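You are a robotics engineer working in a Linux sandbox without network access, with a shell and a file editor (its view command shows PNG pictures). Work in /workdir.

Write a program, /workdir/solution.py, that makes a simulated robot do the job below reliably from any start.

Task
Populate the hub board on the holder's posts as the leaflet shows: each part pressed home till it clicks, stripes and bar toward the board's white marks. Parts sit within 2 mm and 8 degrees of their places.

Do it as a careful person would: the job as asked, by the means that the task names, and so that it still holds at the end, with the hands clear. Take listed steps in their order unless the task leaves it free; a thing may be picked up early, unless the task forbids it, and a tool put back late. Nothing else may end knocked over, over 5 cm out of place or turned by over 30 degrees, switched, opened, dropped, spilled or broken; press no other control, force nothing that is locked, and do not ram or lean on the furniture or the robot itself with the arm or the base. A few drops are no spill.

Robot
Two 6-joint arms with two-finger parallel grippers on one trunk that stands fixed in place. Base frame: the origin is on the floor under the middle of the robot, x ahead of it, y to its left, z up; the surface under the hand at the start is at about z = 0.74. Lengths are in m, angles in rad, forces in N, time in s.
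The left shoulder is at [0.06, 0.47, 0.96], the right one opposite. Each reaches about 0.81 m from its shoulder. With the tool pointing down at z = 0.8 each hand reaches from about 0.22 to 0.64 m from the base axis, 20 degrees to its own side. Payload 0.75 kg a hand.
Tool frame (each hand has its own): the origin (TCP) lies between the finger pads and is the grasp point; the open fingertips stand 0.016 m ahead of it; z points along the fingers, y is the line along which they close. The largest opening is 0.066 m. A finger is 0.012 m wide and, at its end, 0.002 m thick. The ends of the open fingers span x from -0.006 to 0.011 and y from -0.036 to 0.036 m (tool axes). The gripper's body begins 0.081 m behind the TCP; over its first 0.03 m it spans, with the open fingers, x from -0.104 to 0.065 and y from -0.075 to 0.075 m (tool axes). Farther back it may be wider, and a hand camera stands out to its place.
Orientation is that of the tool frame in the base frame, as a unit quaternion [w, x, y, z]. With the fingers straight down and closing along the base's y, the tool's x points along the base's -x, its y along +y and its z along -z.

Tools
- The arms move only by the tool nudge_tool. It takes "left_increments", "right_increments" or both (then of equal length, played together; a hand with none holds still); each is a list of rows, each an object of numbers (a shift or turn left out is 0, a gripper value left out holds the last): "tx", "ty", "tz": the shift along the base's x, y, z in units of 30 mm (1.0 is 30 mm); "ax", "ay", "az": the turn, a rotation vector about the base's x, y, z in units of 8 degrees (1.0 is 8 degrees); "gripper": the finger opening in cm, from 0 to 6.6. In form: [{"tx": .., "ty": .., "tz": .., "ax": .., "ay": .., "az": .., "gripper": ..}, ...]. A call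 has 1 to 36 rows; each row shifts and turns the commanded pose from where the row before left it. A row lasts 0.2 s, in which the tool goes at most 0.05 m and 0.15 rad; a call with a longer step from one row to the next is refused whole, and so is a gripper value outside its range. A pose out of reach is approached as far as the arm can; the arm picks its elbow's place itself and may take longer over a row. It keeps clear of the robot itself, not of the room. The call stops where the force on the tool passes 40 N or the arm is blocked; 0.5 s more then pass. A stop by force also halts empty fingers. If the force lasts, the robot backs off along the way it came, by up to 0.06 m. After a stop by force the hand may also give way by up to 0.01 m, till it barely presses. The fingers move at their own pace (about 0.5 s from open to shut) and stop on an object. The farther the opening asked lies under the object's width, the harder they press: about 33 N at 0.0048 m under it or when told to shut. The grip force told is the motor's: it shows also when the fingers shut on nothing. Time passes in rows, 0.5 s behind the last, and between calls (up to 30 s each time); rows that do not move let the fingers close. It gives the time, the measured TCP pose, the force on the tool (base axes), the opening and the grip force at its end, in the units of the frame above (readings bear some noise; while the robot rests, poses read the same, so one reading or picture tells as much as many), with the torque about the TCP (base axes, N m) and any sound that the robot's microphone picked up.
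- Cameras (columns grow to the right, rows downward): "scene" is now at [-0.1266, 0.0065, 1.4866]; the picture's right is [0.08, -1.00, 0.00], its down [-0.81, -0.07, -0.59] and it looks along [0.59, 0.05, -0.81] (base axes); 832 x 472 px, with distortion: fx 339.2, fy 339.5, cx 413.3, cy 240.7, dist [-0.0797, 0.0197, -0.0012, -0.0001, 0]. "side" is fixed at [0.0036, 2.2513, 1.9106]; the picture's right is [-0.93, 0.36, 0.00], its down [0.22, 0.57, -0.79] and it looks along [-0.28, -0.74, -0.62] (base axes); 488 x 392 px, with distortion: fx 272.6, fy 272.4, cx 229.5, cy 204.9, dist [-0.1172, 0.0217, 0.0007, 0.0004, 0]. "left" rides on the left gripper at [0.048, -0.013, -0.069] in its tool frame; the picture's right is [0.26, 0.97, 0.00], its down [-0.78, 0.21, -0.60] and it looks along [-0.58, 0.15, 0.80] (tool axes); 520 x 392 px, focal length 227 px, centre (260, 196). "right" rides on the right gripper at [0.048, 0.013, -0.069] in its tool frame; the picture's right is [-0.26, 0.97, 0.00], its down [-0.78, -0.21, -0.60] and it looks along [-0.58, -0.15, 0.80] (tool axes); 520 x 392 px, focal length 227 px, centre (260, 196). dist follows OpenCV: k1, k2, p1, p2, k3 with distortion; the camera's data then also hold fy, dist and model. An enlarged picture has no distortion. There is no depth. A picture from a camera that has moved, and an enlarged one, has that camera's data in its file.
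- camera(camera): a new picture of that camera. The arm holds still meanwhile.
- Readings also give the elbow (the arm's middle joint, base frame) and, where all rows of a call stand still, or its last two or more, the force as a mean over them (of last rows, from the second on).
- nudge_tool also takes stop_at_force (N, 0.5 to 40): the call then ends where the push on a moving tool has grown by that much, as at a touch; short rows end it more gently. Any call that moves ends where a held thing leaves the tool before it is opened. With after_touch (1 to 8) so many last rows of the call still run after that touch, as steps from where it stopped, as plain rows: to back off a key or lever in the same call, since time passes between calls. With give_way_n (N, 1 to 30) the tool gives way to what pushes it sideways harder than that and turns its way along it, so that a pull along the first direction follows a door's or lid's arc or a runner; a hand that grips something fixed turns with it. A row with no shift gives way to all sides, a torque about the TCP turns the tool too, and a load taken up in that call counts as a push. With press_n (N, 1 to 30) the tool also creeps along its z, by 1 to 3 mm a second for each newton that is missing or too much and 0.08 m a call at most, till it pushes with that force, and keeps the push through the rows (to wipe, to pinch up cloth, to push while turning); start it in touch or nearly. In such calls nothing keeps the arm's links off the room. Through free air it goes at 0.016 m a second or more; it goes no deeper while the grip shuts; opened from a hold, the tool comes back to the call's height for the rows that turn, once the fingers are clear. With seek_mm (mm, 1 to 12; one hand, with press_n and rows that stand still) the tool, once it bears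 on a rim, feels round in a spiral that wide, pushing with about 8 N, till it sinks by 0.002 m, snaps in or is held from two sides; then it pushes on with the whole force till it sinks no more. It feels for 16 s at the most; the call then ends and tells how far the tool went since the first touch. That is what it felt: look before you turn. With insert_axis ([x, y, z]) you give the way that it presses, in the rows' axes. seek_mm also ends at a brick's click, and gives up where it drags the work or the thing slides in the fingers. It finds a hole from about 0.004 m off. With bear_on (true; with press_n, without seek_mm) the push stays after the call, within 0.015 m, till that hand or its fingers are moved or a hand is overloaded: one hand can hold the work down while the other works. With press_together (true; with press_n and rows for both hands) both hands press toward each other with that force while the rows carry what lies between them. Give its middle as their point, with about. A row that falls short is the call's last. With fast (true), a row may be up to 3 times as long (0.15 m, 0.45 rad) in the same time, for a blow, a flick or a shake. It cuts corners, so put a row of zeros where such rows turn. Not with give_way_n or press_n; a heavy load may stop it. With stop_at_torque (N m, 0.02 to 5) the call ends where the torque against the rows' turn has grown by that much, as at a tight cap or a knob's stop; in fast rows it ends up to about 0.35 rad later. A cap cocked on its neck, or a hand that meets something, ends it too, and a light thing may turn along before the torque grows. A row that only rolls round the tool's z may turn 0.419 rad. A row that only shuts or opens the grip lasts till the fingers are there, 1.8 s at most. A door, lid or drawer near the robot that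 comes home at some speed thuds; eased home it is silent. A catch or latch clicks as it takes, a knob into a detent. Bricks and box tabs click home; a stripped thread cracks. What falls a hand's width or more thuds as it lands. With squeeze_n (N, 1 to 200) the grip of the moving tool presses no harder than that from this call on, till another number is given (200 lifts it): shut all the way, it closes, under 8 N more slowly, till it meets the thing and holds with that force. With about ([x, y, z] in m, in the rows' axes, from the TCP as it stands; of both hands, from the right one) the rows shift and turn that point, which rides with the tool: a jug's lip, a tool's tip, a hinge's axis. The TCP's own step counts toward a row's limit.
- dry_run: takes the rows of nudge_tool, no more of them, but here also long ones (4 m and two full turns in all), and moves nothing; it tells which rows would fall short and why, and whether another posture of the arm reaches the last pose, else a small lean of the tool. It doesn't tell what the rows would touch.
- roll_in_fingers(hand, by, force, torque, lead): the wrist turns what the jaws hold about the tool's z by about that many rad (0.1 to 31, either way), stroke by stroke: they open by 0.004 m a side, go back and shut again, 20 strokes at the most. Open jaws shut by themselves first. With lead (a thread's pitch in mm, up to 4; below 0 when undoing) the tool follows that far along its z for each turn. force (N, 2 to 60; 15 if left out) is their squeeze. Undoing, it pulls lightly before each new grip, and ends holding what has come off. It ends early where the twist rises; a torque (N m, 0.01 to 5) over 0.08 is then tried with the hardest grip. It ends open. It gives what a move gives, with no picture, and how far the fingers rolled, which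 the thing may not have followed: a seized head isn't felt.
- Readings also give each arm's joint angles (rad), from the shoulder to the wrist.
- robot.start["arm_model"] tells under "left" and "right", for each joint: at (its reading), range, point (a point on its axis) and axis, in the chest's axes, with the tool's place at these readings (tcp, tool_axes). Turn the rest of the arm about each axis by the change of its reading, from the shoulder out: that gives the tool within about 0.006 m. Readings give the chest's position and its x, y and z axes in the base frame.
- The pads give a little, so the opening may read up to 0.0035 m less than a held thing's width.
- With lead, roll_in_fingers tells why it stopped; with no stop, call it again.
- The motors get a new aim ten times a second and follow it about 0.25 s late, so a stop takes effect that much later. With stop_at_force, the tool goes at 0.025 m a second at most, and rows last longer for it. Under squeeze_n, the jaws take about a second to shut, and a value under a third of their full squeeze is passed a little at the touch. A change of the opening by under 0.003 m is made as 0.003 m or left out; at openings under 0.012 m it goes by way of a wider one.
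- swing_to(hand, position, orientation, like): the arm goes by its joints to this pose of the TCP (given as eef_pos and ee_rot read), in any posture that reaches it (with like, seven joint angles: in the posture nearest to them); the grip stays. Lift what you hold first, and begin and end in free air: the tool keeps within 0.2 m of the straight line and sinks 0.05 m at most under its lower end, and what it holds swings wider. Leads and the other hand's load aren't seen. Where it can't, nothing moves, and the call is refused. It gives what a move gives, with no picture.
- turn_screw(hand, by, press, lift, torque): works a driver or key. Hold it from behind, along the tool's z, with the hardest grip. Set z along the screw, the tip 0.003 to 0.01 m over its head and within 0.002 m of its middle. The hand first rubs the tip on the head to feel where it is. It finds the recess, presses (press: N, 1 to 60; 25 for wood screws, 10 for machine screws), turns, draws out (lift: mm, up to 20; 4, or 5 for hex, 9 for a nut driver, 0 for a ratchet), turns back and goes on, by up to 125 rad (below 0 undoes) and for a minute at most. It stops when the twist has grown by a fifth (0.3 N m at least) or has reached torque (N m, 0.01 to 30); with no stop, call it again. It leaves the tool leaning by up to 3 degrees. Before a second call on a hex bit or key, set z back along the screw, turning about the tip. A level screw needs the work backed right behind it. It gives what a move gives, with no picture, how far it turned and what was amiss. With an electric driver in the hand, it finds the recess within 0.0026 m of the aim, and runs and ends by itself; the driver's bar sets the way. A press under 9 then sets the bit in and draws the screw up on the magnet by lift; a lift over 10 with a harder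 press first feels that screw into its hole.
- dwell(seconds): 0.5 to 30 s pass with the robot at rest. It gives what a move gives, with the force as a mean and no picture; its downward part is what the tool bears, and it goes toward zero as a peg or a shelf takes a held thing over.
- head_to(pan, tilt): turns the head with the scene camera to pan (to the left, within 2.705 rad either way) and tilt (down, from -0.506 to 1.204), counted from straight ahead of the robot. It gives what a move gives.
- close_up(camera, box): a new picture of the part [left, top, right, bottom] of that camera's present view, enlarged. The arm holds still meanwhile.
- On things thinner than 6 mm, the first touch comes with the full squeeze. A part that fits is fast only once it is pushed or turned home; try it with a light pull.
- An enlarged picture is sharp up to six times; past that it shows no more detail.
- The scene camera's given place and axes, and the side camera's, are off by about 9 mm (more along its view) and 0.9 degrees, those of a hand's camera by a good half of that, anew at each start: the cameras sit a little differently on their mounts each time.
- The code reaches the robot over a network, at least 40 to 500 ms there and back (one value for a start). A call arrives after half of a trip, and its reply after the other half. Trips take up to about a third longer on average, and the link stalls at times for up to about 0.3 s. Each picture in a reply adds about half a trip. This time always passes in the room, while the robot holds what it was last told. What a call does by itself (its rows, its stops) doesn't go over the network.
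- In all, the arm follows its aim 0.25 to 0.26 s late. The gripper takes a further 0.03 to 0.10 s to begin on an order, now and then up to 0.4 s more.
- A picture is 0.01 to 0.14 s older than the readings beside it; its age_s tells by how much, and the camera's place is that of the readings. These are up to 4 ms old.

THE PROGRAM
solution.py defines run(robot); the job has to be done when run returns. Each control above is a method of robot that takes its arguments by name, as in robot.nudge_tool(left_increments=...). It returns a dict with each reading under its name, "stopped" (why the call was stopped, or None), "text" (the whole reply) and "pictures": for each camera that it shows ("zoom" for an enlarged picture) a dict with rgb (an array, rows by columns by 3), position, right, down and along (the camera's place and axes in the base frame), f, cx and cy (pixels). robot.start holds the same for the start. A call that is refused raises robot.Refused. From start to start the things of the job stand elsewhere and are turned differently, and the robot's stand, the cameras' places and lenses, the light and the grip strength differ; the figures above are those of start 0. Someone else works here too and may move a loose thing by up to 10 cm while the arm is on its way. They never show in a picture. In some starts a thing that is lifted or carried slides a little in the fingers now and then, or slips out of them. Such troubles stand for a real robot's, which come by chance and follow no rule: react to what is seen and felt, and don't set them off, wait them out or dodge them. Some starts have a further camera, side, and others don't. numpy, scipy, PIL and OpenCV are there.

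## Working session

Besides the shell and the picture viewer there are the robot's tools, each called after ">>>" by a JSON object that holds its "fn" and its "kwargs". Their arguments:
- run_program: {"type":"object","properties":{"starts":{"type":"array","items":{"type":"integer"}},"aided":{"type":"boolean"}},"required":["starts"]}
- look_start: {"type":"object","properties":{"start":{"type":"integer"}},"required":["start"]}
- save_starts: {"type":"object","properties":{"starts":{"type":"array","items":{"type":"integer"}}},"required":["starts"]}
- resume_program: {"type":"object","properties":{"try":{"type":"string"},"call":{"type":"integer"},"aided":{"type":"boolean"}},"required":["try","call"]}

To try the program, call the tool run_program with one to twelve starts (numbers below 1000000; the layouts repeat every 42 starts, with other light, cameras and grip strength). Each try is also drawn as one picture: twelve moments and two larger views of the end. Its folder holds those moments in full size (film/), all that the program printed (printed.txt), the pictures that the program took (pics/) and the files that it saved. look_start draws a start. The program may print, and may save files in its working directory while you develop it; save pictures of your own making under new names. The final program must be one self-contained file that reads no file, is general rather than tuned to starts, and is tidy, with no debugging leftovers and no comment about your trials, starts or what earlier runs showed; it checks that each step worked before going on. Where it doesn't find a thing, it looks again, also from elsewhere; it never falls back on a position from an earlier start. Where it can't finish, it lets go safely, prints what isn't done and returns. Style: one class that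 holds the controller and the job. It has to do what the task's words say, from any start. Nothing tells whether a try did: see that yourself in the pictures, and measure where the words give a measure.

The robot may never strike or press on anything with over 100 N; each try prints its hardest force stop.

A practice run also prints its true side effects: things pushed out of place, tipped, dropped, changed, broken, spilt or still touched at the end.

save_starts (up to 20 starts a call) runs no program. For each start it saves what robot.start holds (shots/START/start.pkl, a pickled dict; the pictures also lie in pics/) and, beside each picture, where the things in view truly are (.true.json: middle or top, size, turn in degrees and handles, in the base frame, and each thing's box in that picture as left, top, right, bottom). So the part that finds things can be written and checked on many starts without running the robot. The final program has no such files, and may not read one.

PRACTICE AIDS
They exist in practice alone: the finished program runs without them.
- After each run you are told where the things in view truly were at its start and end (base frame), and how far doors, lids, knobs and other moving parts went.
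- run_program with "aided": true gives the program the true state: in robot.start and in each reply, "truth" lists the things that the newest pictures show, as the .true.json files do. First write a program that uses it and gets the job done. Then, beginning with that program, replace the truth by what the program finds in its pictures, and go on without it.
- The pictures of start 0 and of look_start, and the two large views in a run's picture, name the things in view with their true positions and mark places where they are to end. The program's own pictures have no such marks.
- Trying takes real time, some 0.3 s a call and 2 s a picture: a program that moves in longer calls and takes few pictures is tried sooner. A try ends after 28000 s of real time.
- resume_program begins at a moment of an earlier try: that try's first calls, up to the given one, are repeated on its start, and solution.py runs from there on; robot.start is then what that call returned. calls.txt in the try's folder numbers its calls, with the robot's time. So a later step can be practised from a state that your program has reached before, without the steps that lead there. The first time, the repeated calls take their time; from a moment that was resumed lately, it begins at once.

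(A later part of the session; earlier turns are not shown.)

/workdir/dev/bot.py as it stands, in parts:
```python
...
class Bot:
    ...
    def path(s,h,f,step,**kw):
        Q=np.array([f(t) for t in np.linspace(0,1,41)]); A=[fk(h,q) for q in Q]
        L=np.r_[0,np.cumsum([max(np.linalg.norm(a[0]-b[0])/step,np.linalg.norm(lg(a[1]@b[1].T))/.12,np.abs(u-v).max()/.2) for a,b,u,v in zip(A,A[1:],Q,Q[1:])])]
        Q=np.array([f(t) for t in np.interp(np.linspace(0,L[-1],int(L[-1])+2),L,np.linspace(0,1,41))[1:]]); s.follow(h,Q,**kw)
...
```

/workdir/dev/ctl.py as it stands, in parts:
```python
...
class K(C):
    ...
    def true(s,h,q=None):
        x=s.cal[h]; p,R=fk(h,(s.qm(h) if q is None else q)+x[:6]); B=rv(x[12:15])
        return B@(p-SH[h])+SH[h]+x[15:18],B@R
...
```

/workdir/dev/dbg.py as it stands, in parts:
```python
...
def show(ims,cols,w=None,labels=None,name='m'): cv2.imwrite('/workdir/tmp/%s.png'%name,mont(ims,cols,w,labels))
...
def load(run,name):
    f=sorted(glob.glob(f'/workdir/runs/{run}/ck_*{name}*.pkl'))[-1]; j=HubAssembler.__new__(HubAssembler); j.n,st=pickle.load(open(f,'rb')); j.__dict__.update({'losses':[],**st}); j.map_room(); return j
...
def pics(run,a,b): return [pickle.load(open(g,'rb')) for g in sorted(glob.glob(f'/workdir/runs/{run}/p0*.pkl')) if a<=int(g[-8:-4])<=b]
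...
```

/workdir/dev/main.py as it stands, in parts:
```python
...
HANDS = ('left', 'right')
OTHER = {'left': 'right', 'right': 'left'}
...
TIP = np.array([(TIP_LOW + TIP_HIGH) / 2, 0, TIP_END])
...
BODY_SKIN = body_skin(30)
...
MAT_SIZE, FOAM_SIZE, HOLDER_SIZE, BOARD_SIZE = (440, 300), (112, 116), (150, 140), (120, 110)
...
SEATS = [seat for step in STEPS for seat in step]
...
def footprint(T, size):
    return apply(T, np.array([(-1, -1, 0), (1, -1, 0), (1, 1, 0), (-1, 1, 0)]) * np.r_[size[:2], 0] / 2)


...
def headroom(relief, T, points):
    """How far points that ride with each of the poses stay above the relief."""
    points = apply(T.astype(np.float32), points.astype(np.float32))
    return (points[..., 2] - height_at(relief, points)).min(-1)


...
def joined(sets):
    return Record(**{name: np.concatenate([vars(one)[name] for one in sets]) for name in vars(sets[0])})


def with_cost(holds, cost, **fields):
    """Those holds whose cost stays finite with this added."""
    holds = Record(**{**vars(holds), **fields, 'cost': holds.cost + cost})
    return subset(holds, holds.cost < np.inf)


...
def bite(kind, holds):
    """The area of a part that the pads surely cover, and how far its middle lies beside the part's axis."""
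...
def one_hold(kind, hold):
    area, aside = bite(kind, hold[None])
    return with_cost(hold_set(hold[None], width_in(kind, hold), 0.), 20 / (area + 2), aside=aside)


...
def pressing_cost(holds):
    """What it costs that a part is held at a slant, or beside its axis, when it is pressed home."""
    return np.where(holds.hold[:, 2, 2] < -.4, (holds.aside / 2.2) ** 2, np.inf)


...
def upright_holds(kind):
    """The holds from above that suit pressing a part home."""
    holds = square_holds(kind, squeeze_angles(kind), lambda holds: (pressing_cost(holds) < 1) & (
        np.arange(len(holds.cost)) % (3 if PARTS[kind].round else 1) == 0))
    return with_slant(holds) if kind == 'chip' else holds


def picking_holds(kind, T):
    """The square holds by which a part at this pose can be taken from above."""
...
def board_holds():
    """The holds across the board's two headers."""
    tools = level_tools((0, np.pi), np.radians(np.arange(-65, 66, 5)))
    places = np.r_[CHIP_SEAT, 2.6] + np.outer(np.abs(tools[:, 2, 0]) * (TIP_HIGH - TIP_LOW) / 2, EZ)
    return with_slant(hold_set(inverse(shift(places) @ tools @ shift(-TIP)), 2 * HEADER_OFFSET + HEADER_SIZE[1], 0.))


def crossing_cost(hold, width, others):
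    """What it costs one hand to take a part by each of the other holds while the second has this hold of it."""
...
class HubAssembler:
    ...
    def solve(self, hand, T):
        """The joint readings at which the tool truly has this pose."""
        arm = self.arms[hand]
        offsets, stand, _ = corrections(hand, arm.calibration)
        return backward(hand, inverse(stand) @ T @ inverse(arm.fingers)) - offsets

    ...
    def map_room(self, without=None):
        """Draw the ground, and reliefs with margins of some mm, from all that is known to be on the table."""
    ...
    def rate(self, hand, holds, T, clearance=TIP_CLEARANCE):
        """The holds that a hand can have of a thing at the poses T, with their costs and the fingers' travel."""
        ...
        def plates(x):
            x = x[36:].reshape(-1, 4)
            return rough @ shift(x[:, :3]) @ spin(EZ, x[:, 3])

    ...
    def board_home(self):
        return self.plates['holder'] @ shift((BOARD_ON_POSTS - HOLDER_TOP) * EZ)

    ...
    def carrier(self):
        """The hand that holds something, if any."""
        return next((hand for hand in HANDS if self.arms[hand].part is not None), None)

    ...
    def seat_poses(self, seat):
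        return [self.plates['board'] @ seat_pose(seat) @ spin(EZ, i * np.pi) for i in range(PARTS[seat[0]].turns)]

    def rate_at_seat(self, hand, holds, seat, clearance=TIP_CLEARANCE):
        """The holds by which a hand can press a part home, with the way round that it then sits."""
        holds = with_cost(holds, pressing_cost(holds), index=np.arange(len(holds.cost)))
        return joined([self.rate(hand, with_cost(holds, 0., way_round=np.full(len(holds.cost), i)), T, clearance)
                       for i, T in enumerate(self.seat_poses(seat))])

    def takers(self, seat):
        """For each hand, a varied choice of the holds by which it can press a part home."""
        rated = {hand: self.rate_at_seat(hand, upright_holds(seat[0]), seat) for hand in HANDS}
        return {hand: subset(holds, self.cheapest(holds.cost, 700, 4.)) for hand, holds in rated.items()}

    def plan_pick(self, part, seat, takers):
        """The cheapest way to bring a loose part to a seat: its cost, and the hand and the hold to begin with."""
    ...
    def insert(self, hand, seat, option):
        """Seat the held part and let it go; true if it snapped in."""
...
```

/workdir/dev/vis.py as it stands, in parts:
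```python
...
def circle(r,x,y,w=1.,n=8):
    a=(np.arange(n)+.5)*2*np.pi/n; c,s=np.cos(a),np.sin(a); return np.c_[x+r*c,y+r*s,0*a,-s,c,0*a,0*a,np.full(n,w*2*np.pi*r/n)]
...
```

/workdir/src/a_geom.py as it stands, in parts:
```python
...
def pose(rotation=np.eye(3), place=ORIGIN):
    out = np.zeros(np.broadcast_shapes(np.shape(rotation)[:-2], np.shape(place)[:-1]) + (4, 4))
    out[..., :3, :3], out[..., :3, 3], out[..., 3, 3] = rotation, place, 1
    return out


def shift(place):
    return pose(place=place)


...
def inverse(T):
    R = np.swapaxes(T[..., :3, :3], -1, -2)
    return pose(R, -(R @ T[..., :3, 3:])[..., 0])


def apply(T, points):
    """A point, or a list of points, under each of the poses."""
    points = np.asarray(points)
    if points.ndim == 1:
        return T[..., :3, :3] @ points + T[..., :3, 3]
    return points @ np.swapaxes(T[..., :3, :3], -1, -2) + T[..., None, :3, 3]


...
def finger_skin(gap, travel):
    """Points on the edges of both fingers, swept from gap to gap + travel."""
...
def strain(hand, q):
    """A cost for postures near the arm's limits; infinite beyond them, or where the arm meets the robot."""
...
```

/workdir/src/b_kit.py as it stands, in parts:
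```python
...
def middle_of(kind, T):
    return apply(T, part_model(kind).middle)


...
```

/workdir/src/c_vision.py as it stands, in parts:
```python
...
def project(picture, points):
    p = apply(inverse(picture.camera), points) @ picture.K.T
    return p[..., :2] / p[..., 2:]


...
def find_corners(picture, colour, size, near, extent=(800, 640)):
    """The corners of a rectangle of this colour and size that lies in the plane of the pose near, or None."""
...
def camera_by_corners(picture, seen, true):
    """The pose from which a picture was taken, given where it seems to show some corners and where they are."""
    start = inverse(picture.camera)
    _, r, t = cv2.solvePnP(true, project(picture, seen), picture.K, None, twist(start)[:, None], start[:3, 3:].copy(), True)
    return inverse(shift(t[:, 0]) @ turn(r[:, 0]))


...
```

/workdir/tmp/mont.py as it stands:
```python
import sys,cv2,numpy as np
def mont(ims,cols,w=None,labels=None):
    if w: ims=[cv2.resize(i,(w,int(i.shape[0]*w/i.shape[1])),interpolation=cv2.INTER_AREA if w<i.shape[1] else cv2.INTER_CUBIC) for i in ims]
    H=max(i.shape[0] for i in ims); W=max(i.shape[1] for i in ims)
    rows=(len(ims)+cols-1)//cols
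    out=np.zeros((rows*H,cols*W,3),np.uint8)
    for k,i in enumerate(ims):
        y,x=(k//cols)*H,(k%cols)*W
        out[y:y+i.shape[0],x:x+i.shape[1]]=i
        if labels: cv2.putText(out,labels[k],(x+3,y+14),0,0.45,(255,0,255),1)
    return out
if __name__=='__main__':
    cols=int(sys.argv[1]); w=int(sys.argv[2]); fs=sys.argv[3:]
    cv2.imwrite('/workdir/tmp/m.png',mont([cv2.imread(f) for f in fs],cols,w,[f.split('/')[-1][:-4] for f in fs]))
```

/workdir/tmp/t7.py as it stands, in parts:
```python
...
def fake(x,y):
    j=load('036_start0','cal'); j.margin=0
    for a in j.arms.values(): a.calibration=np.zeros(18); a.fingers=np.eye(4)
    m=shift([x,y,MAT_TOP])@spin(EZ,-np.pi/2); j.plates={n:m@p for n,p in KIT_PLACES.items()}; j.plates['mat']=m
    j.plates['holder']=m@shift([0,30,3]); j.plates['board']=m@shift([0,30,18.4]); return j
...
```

View /workdir/tmp/m.png

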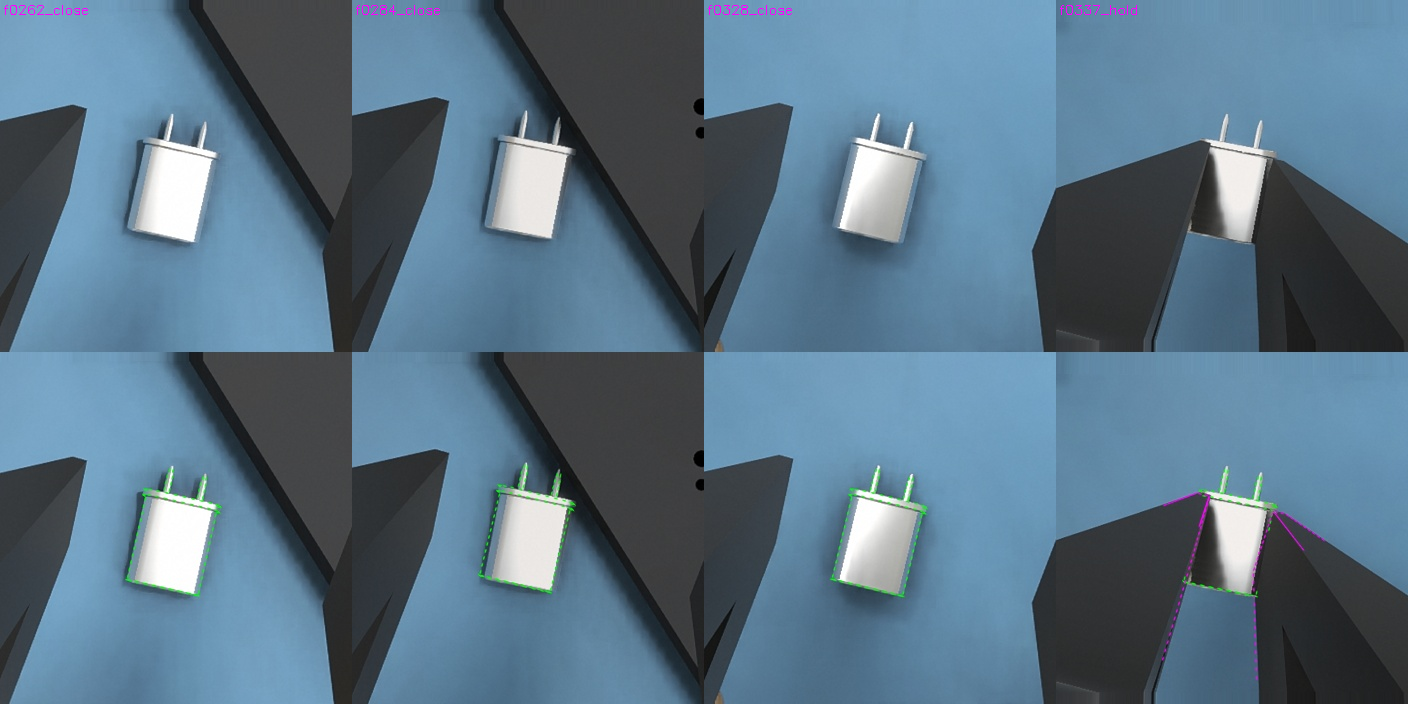

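```bash
cd /workdir; cat tmp/t7.py; cat tmp/t9.py; ls tmp/*.py | tr '\n' ' '; python3 -c "
import json
d=json.load(open('shots/7/pics/000_scene.true.json')); print(d if isinstance(d,dict) else d[:3])" | cut -c1-900
```

```text
import sys; sys.path.insert(0,'/workdir/dev')
from dbg import *
def fake(x,y):
    j=load('036_start0','cal'); j.margin=0
    for a in j.arms.values(): a.calibration=np.zeros(18); a.fingers=np.eye(4)
    m=shift([x,y,MAT_TOP])@spin(EZ,-np.pi/2); j.plates={n:m@p for n,p in KIT_PLACES.items()}; j.plates['mat']=m
    j.plates['holder']=m@shift([0,30,3]); j.plates['board']=m@shift([0,30,18.4]); return j
if __name__=='__main__':
  for k in PARTS: t=time.time(); print(k,len(upright_holds(k).cost),'%.1f'%(time.time()-t),end='; ')
  for x,y in((491,-5),(491,45),(441,-105),(441,-5),(391,-55)):
    j=fake(x,y); print('\nKIT',x,y)
    for i,s in enumerate(SEATS):
        j.filled=tuple(SEATS[:i]); j.map_room(); out=''; t=time.time()
        for h in HANDS:
            U=upright_holds(s[0]); R=j.rate(h,U,j.plates['board']@seat_pose(s))
            if len(R.cost): b=R.cost.argmin(); out+=' %s n%4d %.1f q3 %.2f tilt %2.0f bite %2.0f|'%(h[0],len(R.cost),R.cost[b],j.solve(h,R.tool[b])[2],np.degrees(np.arccos(-R.tool[b,2,2])),bite(s[0],R.hold[b:b+1])[0][0])
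            else: out+=' %s -'%h[0]+' '*32+'|'
        if (x,y)==(491,-5) or i in(0,1,2,5,11,13): print('%-22s'%str(s),out,'%.1fs'%(time.time()-t))
import sys,json; sys.path.insert(0,'/workdir/dev'); sys.path.insert(0,'/workdir/tmp')
from t7 import *
A=pickle.load(open('tmp/allparts.pkl','rb'))
K={'upright usb socket':'usb','small capacitor':'small_cap','square usb socket':'host','box fuse':'fuse','large capacitor':'large_cap','tall crystal':'crystal','power jack':'jack','chip module':'chip','choke coil':'coil'}
def kit(s):
    for f in glob.glob(f'shots/{s}/pics/*.true.json'):
        for t in json.load(open(f))['things']:
            if t['name']=='large hub board': return t['centre'][0]*1e3-75,t['centre'][1]*1e3-150
rng=np.random.default_rng(0)
def part_at(j,k,p,rng):
    T=resting_attitudes(k); T=T[np.abs(T[:,2,2])>.5] if k=='chip' else T[(np.abs(T[:,2,2])<.5)&(PARTS[k].round|(np.abs(T[:,2,1])>.5))]
    T=T[rng.integers(len(T))]; T=shift(np.r_[p[:2],0]-middle_of(k,T))@T; P=apply(T,hull_points(k)); return Record(kind=k,pose=shift(-(P[:,2]-height_at(j.ground,P)).min()*EZ)@T)
def best(j,part):
    j.map_room(); H=joined([Record(hold=h.hold,width=h.width,cost=h.cost) for h in (picking_holds(part.kind,part.pose),rough_holds(part.kind,part.pose))])
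    return min(j.rate(h,H,part.pose).cost.min(initial=99) for h in HANDS)
if __name__=='__main__':
  for a in sorted(A,key=lambda a:-a[5])[:int(sys.argv[1])]:
    if a[0]>41: continue
    x,y=kit(a[0]); j=fake(x,y); j.setbacks=0; j.map_room(); k=K[a[1]]; out=''
    for r in range(2):
        part=part_at(j,k,np.array(a[2:5]),rng); home=j.plates['board']; j.filled=(); j.plates['board']=j.plates['board on risers']; out+=' | %4.1f'%best(j,part); j.plates['board']=home; out+=' %4.1f'%best(j,part)
        j.filled=tuple(SEATS[:[s[0] for s in SEATS].index(k)]); out+=' %4.1f'%best(j,part)
    print('%2d (%d,%d) %-9s %s r%d'%(a[0],x,y,k,np.array(a[2:5]),a[5]),out)
tmp/a.py tmp/allparts.py tmp/b.py tmp/cal1.py tmp/cal2.py tmp/cal3.py tmp/cal4.py tmp/dist.py tmp/f1.py tmp/f2.py tmp/f3.py tmp/g.py tmp/g2.py tmp/g3.py tmp/g4.py tmp/g5.py tmp/g6.py tmp/g7.py tmp/g8.py tmp/g9.py tmp/id.py tmp/id2.py tmp/mont.py tmp/plot.py tmp/r1.py tmp/r2.py tmp/r3.py tmp/r4.py tmp/r5.py tmp/r5b.py tmp/rect.py tmp/rect2.py tmp/rect3.py tmp/rect4.py tmp/sag.py tmp/sag2.py tmp/sp.py tmp/steps.py tmp/t1.py tmp/t10.py tmp/t2.py tmp/t3.py tmp/t4.py tmp/t5.py tmp/t6.py tmp/t7.py tmp/t8.py tmp/t9.py tmp/v1.py tmp/z.py {'time_s': 0.0, 'things': [{'name': 'large hub board', 'centre': [0.516, 0.045, 0.769], 'size': [0.12, 0.11, 0.01], 'yaw': -90.0, 'tilt': 0, 'foot_top_z': [0.764, 0.774], 'box': [244, 229, 295, 275]}, {'name': 'upright usb socket', 'centre': [0.281, 0.069, 0.751], 'size': [0.014, 0.006, 0.019], 'yaw': -3.0, 'tilt': 119, 'foot_top_z': [0.74, 0.761], 'box': [286, 322, 292, 329]}, {'name': 'small capacitor', 'centre': [0.34, -0.108, 0.754], 'size': [0.008, 0.008, 0.016], 'yaw': -57.0, 'tilt': 90, 'foot_top_z': [0.749, 0.759]}, {'name': 'square usb socket', 'centre': [0.274, 0.046, 0.746], 'size':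 [0.012, 0.011, 0.02], 'yaw': -96.0, 'tilt': 90, 'foot_top_z': [0.74, 0.752], 'box': [294, 321, 304, 329]}, {'name': 'box fuse', 'centre': [0.299, -0.115, 0.752], 'size': [0.008, 0.004, 0.013], 'yaw': 26.0, 'tilt': 90, 'foot_top_z': [0.75, 0.754]}, {'name': 'small capacitor', 'centre': [0.324, -0.14
```

```bash
cd /workdir; cat > tmp/u1.py <<'E'
import sys; sys.path.insert(0,'/workdir/dev')
from dbg import *
ims=[]
for run,n in (('039_start7',176),('039_start31',158),('039_start2',160)):
    j=load(run,'survey'); p=[p for p in pics(run,60,75) if p.hand=='scene'][-1]
    im=p.rgb[...,::-1].copy()
    corners=find_corners(p,'mat',MAT_SIZE,j.plates['mat']); p.camera=camera_by_corners(p,corners,footprint(j.plates['mat'],MAT_SIZE))
    for part in j.loose: cv2.circle(im,tuple(project(p,middle_of(part.kind,part.pose)).round().astype(int)),11,(0,255,0),1)
    for b in j.blanks: cv2.circle(im,tuple(project(p,b).round().astype(int)),7,(0,0,255),1)
    ims.append(im)
show(ims,1,1100)
E
python3 tmp/u1.py
```

```text
(no output)
```

View /workdir/tmp/m.png

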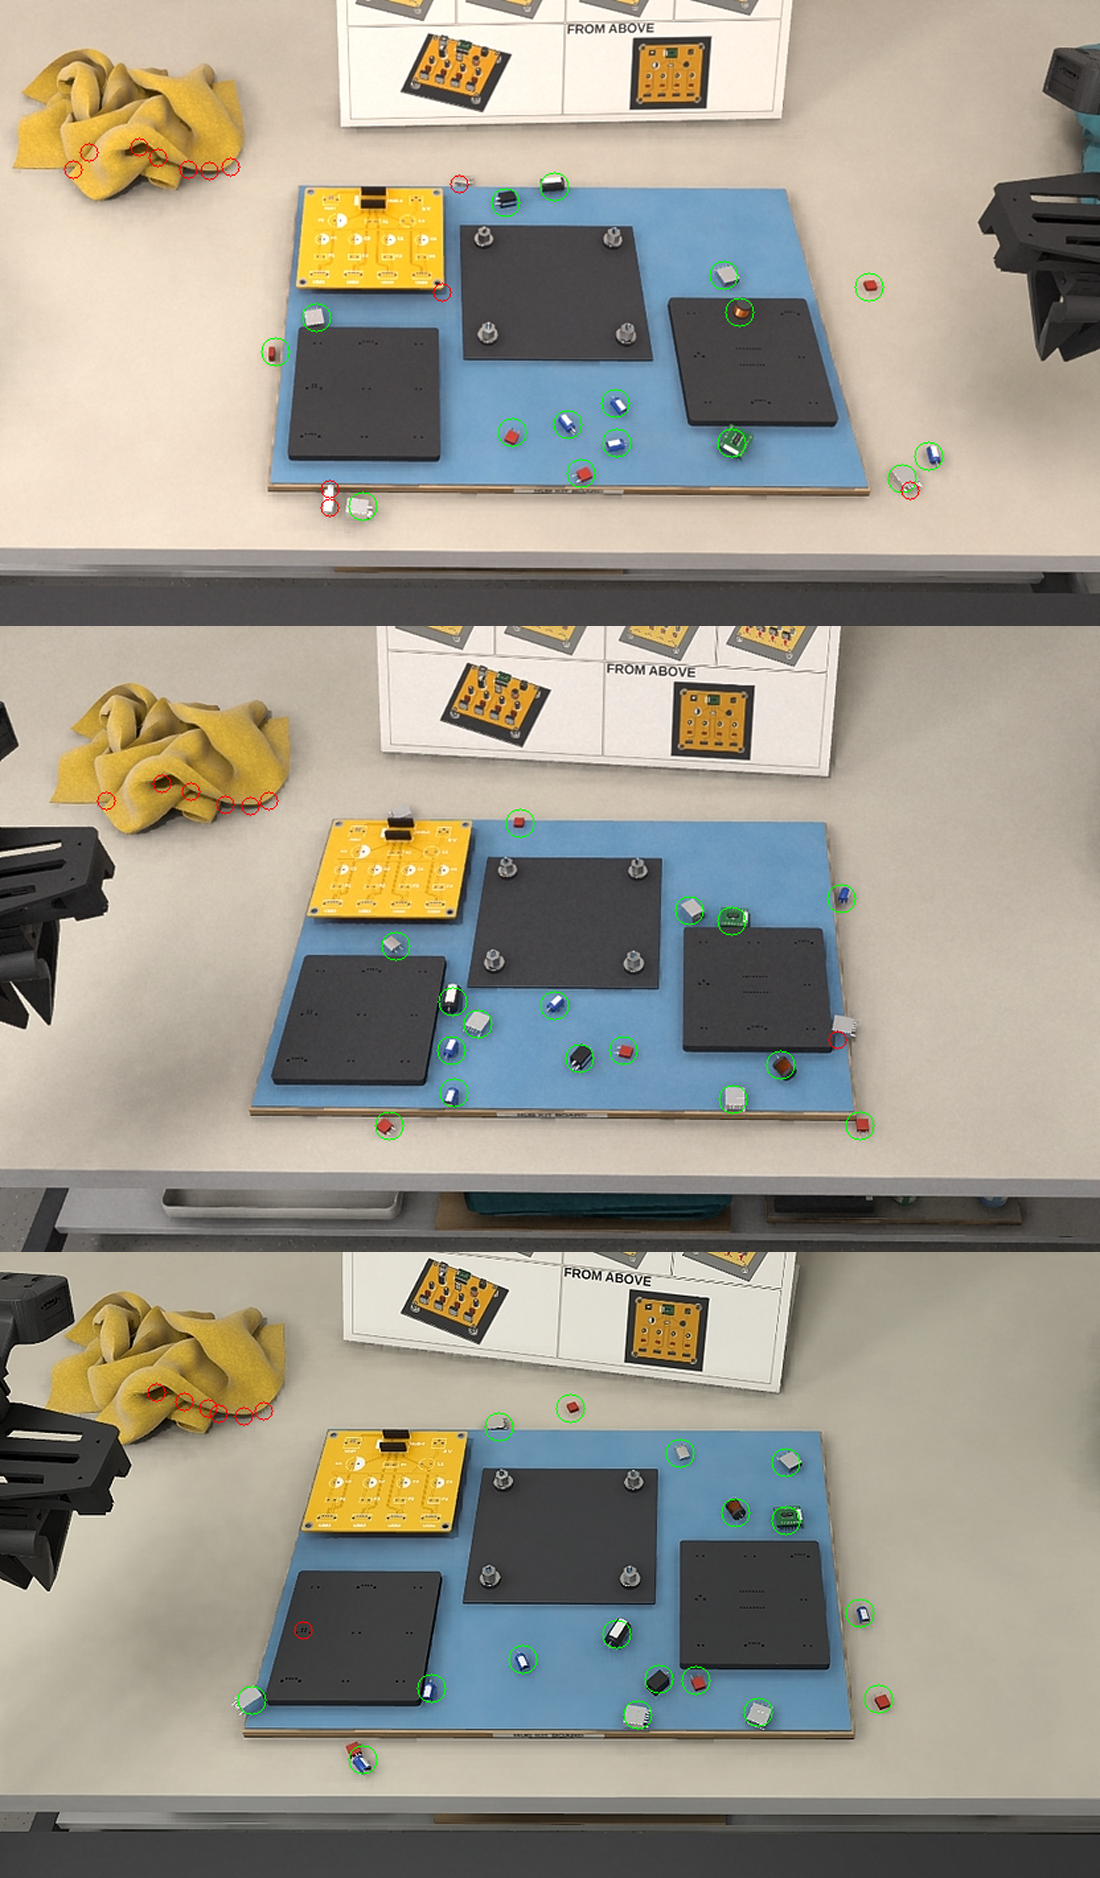

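```bash
cd /workdir; grep "examine" runs/039_start31/log.txt | grep None | cut -c1-120; python3 tmp/mont.py 2 704 runs/039_start7/f0172_ex.jpg runs/039_start7/f0161_ex.jpg runs/039_start2/f0148_ex.jpg $(grep "examine \[3.. *-1" runs/039_start31/log.txt | grep None | head -1 | awk '{printf "runs/039_start31/f%04d_ex.jpg",$1}')
```

```text
92 t216 examine [ 401. -119.  754.] None large_cap:31/0.32 crystal:3/0.31 usb:2/0.28
140 t337 examine [672. 379. 744.] None large_cap:1/0.21 crystal:-7/0.16 jack:-14/0.13
144 t344 examine [665. 395. 744.] None large_cap:8/0.14 crystal:-4/0.18 jack:-5/0.18
147 t350 examine [667. 419. 744.] None large_cap:14/0.17 jack:1/0.18 crystal:-5/0.18
151 t358 examine [684. 455. 744.] None large_cap:14/0.20 jack:8/0.27 host:4/0.30
154 t365 examine [695. 485. 744.] None large_cap:11/0.17 usb:6/0.34 jack:2/0.22
158 t373 examine [671. 529. 744.] None usb:-1/0.24 crystal:-2/0.23 large_cap:-4/0.24
```

View /workdir/tmp/m.png

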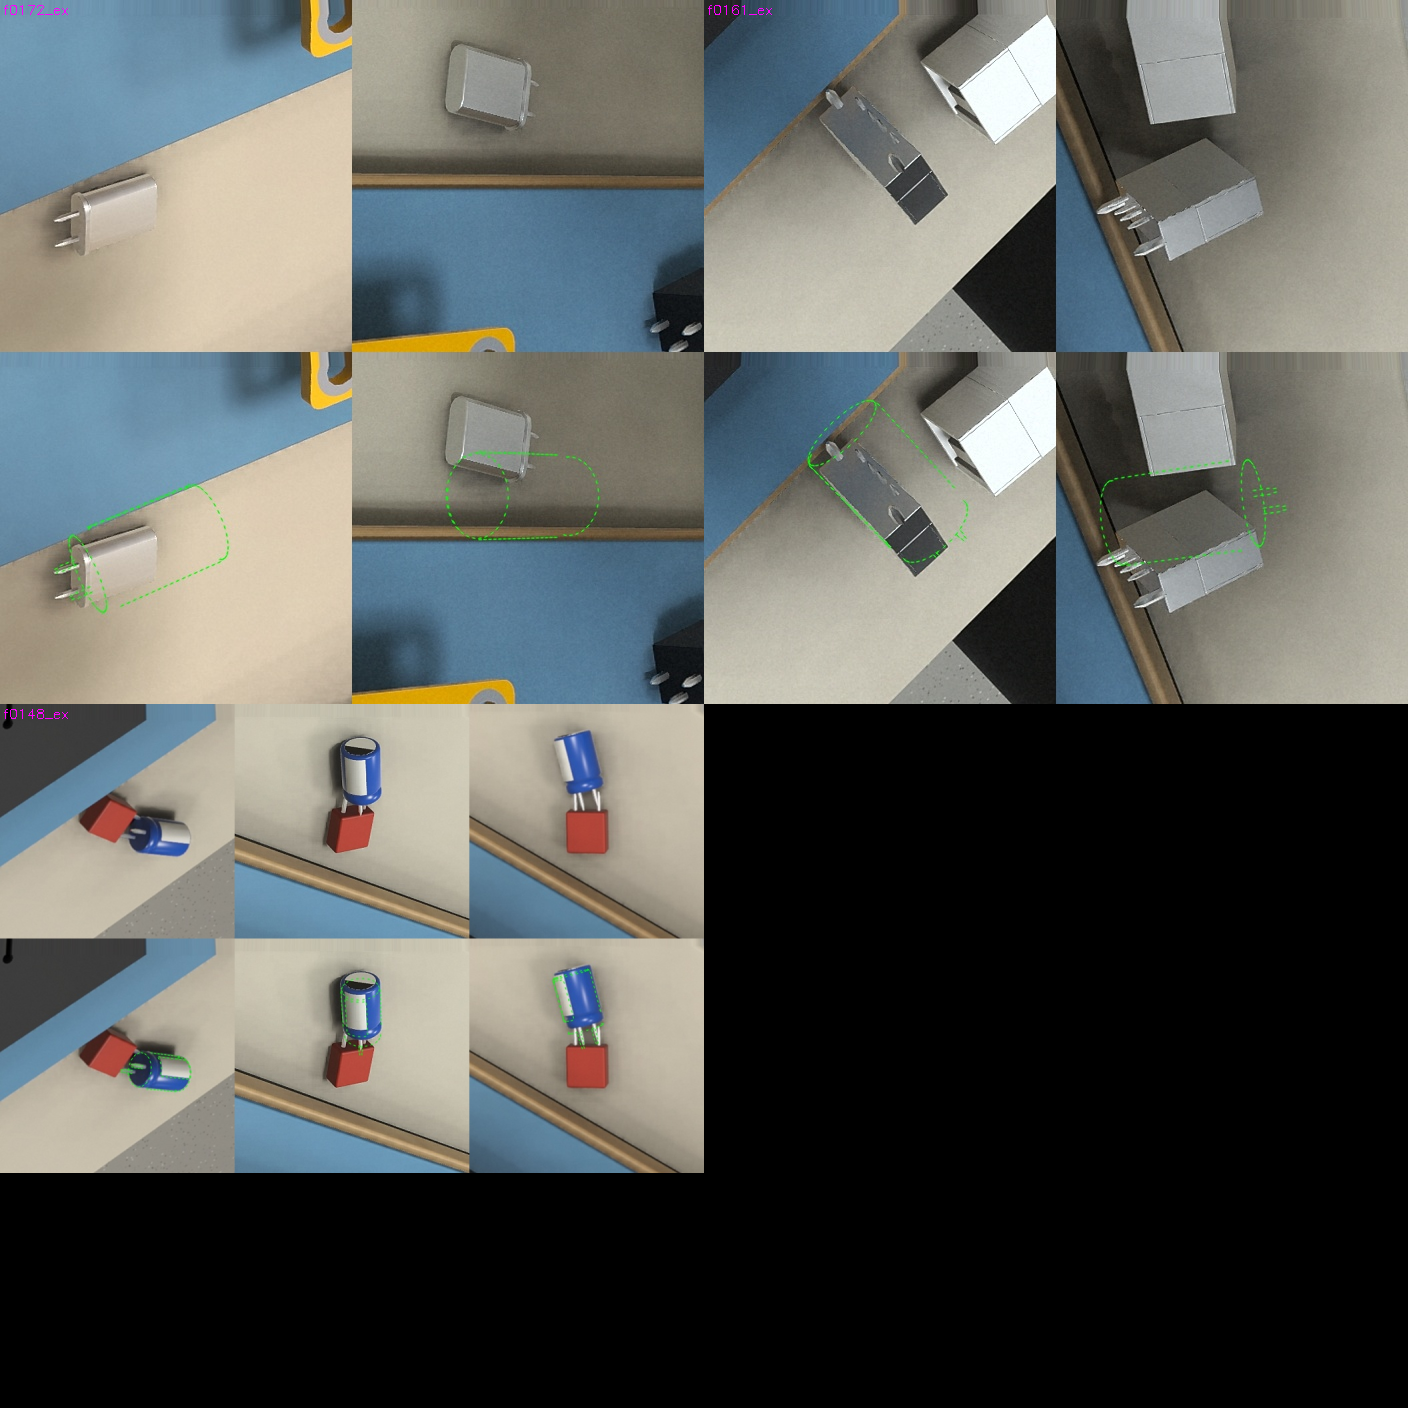

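```bash
cd /workdir; cat > tmp/u2.py <<'E'
import sys; sys.path.insert(0,'/workdir/tmp')
from t7 import *
def bh():
    H=board_holds()
    return joined([with_cost(H,abs(u)/6,hold=H.hold@shift([u,0,0])) for u in (-6,0,6)])
rng=np.random.default_rng(0)
for x,y in((491,-5),(491,45),(441,-105),(441,-5),(391,-55),(491,95)):
  for r in range(4):
    j=fake(x,y); j.setbacks=0; j.plates['board']=b=j.plates['board on risers']; j.map_room('headers')
    for a in j.arms.values(): a.calibration=rng.normal(size=18)*CALIBRATION_SPREAD*.8*(r>0)
    near=b@shift([20,-28,0]); out=''
    for H in (board_holds(),bh()):
      for h in HANDS:
        c=lambda A,B: j.rate(h,j.rate(h,H,A),B).cost.min(initial=99)
        out+=' %s: %4.1f near %4.1f then %4.1f |'%(h[0],c(b,j.board_home()),c(b,near),c(near,j.board_home()))
      out+='|'
    print(x,y,out)
E
python3 tmp/u2.py
```

```text
491 -5  l:  4.7 near  2.7 then  4.6 | r: 99.0 near 99.0 then 99.0 || l:  4.7 near  2.7 then  4.6 | r: 99.0 near 99.0 then 99.0 ||
491 -5  l:  6.1 near  3.6 then  5.7 | r: 99.0 near 99.0 then 99.0 || l:  6.1 near  3.6 then  5.7 | r: 99.0 near 99.0 then 99.0 ||
491 -5  l:  4.1 near  2.1 then  4.0 | r: 99.0 near 99.0 then 99.0 || l:  4.1 near  2.1 then  4.0 | r: 99.0 near 99.0 then 99.0 ||
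491 -5  l:  5.7 near  3.6 then  5.4 | r: 99.0 near 99.0 then 99.0 || l:  5.7 near  3.6 then  5.4 | r: 99.0 near 99.0 then 99.0 ||
491 45  l:  2.6 near  1.4 then  2.1 | r: 99.0 near 99.0 then 99.0 || l:  2.6 near  1.4 then  2.1 | r: 99.0 near 99.0 then 99.0 ||
491 45  l:  1.6 near  0.9 then  1.4 | r: 99.0 near 99.0 then 99.0 || l:  1.6 near  0.9 then  1.4 | r: 99.0 near 99.0 then 99.0 ||
491 45  l:  3.3 near  2.4 then  3.2 | r: 99.0 near 99.0 then 99.0 || l:  3.3 near  2.4 then  3.2 | r: 99.0 near 99.0 then 99.0 ||
491 45  l:  2.5 near  1.4 then  2.0 | r: 99.0 near 99.0 then 99.0 || l:  2.5 near  1.4 then  2.0 | r: 99.0 near 99.0 then 99.0 ||
441 -105  l: 99.0 near  1.8 then 99.0 | r: 99.0 near 99.0 then  2.9 || l: 99.0 near  1.8 then 99.0 | r: 99.0 near 99.0 then  2.9 ||
441 -105  l: 99.0 near  2.5 then 99.0 | r: 99.0 near 99.0 then  2.6 || l: 99.0 near  2.5 then 99.0 | r: 99.0 near 99.0 then  2.6 ||
441 -105  l: 99.0 near  2.4 then 99.0 | r: 99.0 near 99.0 then  2.8 || l: 99.0 near  2.4 then 99.0 | r: 99.0 near 99.0 then  2.8 ||
441 -105  l:  7.5 near  1.4 then  7.5 | r: 99.0 near 99.0 then  2.4 || l:  7.4 near  1.4 then  7.4 | r:  9.1 near  9.7 then  2.4 ||
441 -5  l:  1.2 near  0.4 then  1.2 | r: 99.0 near 99.0 then 99.0 || l:  1.2 near  0.4 then  1.2 | r: 99.0 near 99.0 then 99.0 ||
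441 -5  l:  1.0 near  0.3 then  1.0 | r: 99.0 near 99.0 then 99.0 || l:  1.0 near  0.3 then  1.0 | r: 99.0 near 99.0 then 99.0 ||
441 -5  l:  1.3 near  0.4 then  1.3 | r: 99.0 near 99.0 then 99.0 || l:  1.3 near  0.4 then  1.3 | r: 99.0 near 99.0 then 99.0 ||
441 -5  l:  1.2 near  0.4 then  1.2 | r: 99.0 near 99.0 then 99.0 || l:  1.2 near  0.4 then  1.2 | r: 99.0 near 99.0 then 99.0 ||
391 -55  l:  1.0 near  0.2 then  1.0 | r: 99.0 near 99.0 then  2.0 || l:  1.0 near  0.2 then  1.0 | r:  8.2 near  8.7 then  2.0 ||
391 -55  l:  1.2 near  0.2 then  1.2 | r: 99.0 near 99.0 then  2.9 || l:  1.2 near  0.2 then  1.2 | r: 99.0 near 99.0 then  2.9 ||
391 -55  l:  1.1 near  0.2 then  1.1 | r:  7.7 near  8.3 then  1.8 || l:  1.1 near  0.2 then  1.1 | r:  7.6 near  8.1 then  1.8 ||
391 -55  l:  1.4 near  0.3 then  1.4 | r: 99.0 near 99.0 then  1.7 || l:  1.4 near  0.3 then  1.4 | r:  7.3 near  7.8 then  1.7 ||
491 95  l:  1.2 near  0.8 then  0.9 | r: 99.0 near 99.0 then 99.0 || l:  1.2 near  0.8 then  0.9 | r: 99.0 near 99.0 then 99.0 ||
491 95  l:  0.9 near  0.7 then  0.8 | r: 99.0 near 99.0 then 99.0 || l:  0.9 near  0.7 then  0.8 | r: 99.0 near 99.0 then 99.0 ||
491 95  l:  1.2 near  0.9 then  0.9 | r: 99.0 near 99.0 then 99.0 || l:  1.2 near  0.9 then  0.9 | r: 99.0 near 99.0 then 99.0 ||
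491 95  l:  1.1 near  0.8 then  0.9 | r: 99.0 near 99.0 then 99.0 || l:  1.1 near  0.8 then  0.9 | r: 99.0 near 99.0 then 99.0 ||
```

```bash
cd /workdir; cat > tmp/u3.py <<'E'
import sys; sys.path.insert(0,'/workdir/dev')
from dbg import *
for n in ('0423','0448','0470','0490'):
    j=load('039_start2',n); h=j.carrier(); p=j.arms[h].part; seat=SEATS[3]
    H=one_hold(p.kind,p.hold); print(n,h,'hz %.2f'%p.hold[2,2],'aside',H.aside,'press',pressing_cost(H))
    for T in j.seat_poses(seat):
        tool=T@inverse(p.hold); q=j.solve(h,tool)
        print('   strain',strain(h,q[None]),q,'finger',headroom(j.reliefs[0],tool[None],finger_skin(H.width[0]-1,4.)),'body',headroom(j.reliefs[12],tool[None],BODY_SKIN),tool[:3,0])
    tk=j.rate_at_seat(OTHER[h],upright_holds(p.kind),seat); of=with_cost(tk,crossing_cost(p.hold,j.arms[h].gap+1,tk)); print('   takers',len(tk.cost),tk.cost.min(initial=99),'offers',len(of.cost))
E
python3 tmp/u3.py
```

```text
0423 right hz 0.04 aside [0.68] press [inf]
   strain [inf] [ 1.28  1.69  0.2  -1.78  1.21  1.89] finger [-8.73] body [-51.56] [ 0.04 -0.03 -1.  ]
   strain [inf] [ 0.79  1.6   0.2   1.33  2.42 -1.89] finger [-16.5] body [-167.31] [-0.04  0.03 -1.  ]
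   takers 2950 0.4433421676374293 offers 0
0448 left hz -0.39 aside [1.2] press [inf]
   strain [inf] [ 0.54  1.51  0.2   0.81  2.41 -2.28] finger [-8.28] body [-65.94] [ 0.39  0.02 -0.92]
   strain [0.] [ 1.05  0.8   1.84 -1.8   0.98  2.67] finger [0.76] body [-10.33] [-0.39 -0.02 -0.92]
   takers 152 2.532105545291171 offers 0
0470 left hz -0.49 aside [0.74] press [0.11]
   strain [0.] [ 1.03  0.75  1.85 -1.72  0.85  2.59] finger [-0.09] body [-0.19] [-0.49 -0.03 -0.87]
   strain [inf] [ 0.55  1.49  0.2   0.71  2.35 -2.31] finger [-4.72] body [5.65] [ 0.49  0.03 -0.87]
   takers 152 2.532105545291171 offers 0
0490 left hz -0.49 aside [1.53] press [0.48]
   strain [0.] [ 1.03  0.74  1.86 -1.73  0.85  2.56] finger [0.15] body [1.16] [-0.49  0.01 -0.87]
   strain [inf] [ 0.55  1.49  0.2   0.7   2.36 -2.37] finger [-3.01] body [6.74] [ 0.49 -0.02 -0.87]
   takers 152 2.532105545291171 offers 0
```

```bash
cd /workdir; cat > tmp/u4.py <<'E'
import sys; sys.path.insert(0,'/workdir/dev')
from dbg import *
j=load('039_start2','0410'); seat=SEATS[3]; tk=j.takers(seat)
for part in j.loose:
  if part.kind=='fuse':
    j.map_room(part); print(middle_of('fuse',part.pose),part.pose[:3,2])
    for h in HANDS:
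        P=j.rate(h,picking_holds('fuse',part.pose),part.pose); print(h,len(P.cost),len(tk[OTHER[h]].cost))
        if h=='right' and len(P.cost):
            t=time.time(); on=np.array([np.sort(tk['left'].cost+crossing_cost(P.hold[i],P.width[i],tk['left']))[:3].mean() for i in range(len(P.cost))]); print('%.1fs'%(time.time()-t))
            for i in np.argsort(on+P.cost)[:8]: print('  own %.1f on %.1f hz %.2f'%(P.cost[i],on[i],P.hold[i,2,2]),'tip in part',apply(inverse(P.hold[i]),TIP),'bite',np.ravel(bite('fuse',P.hold[i:i+1])),P.hold[i,0,2])
    j.map_room(); t=time.time(); print('plan',j.plan_pick(part,seat,tk).cost,time.time()-t)
E
python3 tmp/u4.py
```

```text
[332.76  -9.05 752.  ] [-0.93 -0.36 -0.  ]
left 151 152
right 139 700
1.9s
  own 10.1 on 4.0 hz -0.17 tip in part [-0.   -0.24 -1.78] bite [4.9  1.26] -0.9848077520274002
  own 7.5 on inf hz -0.77 tip in part [ 0.   -2.84 -1.68] bite [4.92 1.31] 0.6427876090437515
  own 5.9 on inf hz -0.77 tip in part [ 0.   -2.74  2.87] bite [4.86 1.22] 0.6427876090437515
  own 6.2 on inf hz -0.77 tip in part [ 0.   -3.01  0.86] bite [4.13 1.36] 0.6427876090437515
  own 5.3 on inf hz -0.50 tip in part [ 0.   -1.5   1.68] bite [4.75 1.31] 0.8660254029184131
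  own 10.0 on inf hz -0.34 tip in part [ 0.   -0.64 -1.88] bite [5.08 1.18] 0.9396926198462157
  own 7.5 on inf hz -0.34 tip in part [ 0.   -1.07 -0.13] bite [4.19 1.4 ] 0.9396926198462157
  own 7.6 on inf hz -0.50 tip in part [ 0.   -1.49 -1.79] bite [4.47 1.28] 0.8660254029184131
plan 12.242061951328386 0.5410938262939453
[627.06 105.43 742.  ] [-0.89 -0.47 -0.  ]
left 0 152
right 0 700
plan 21.4956683758435 0.30362558364868164
```

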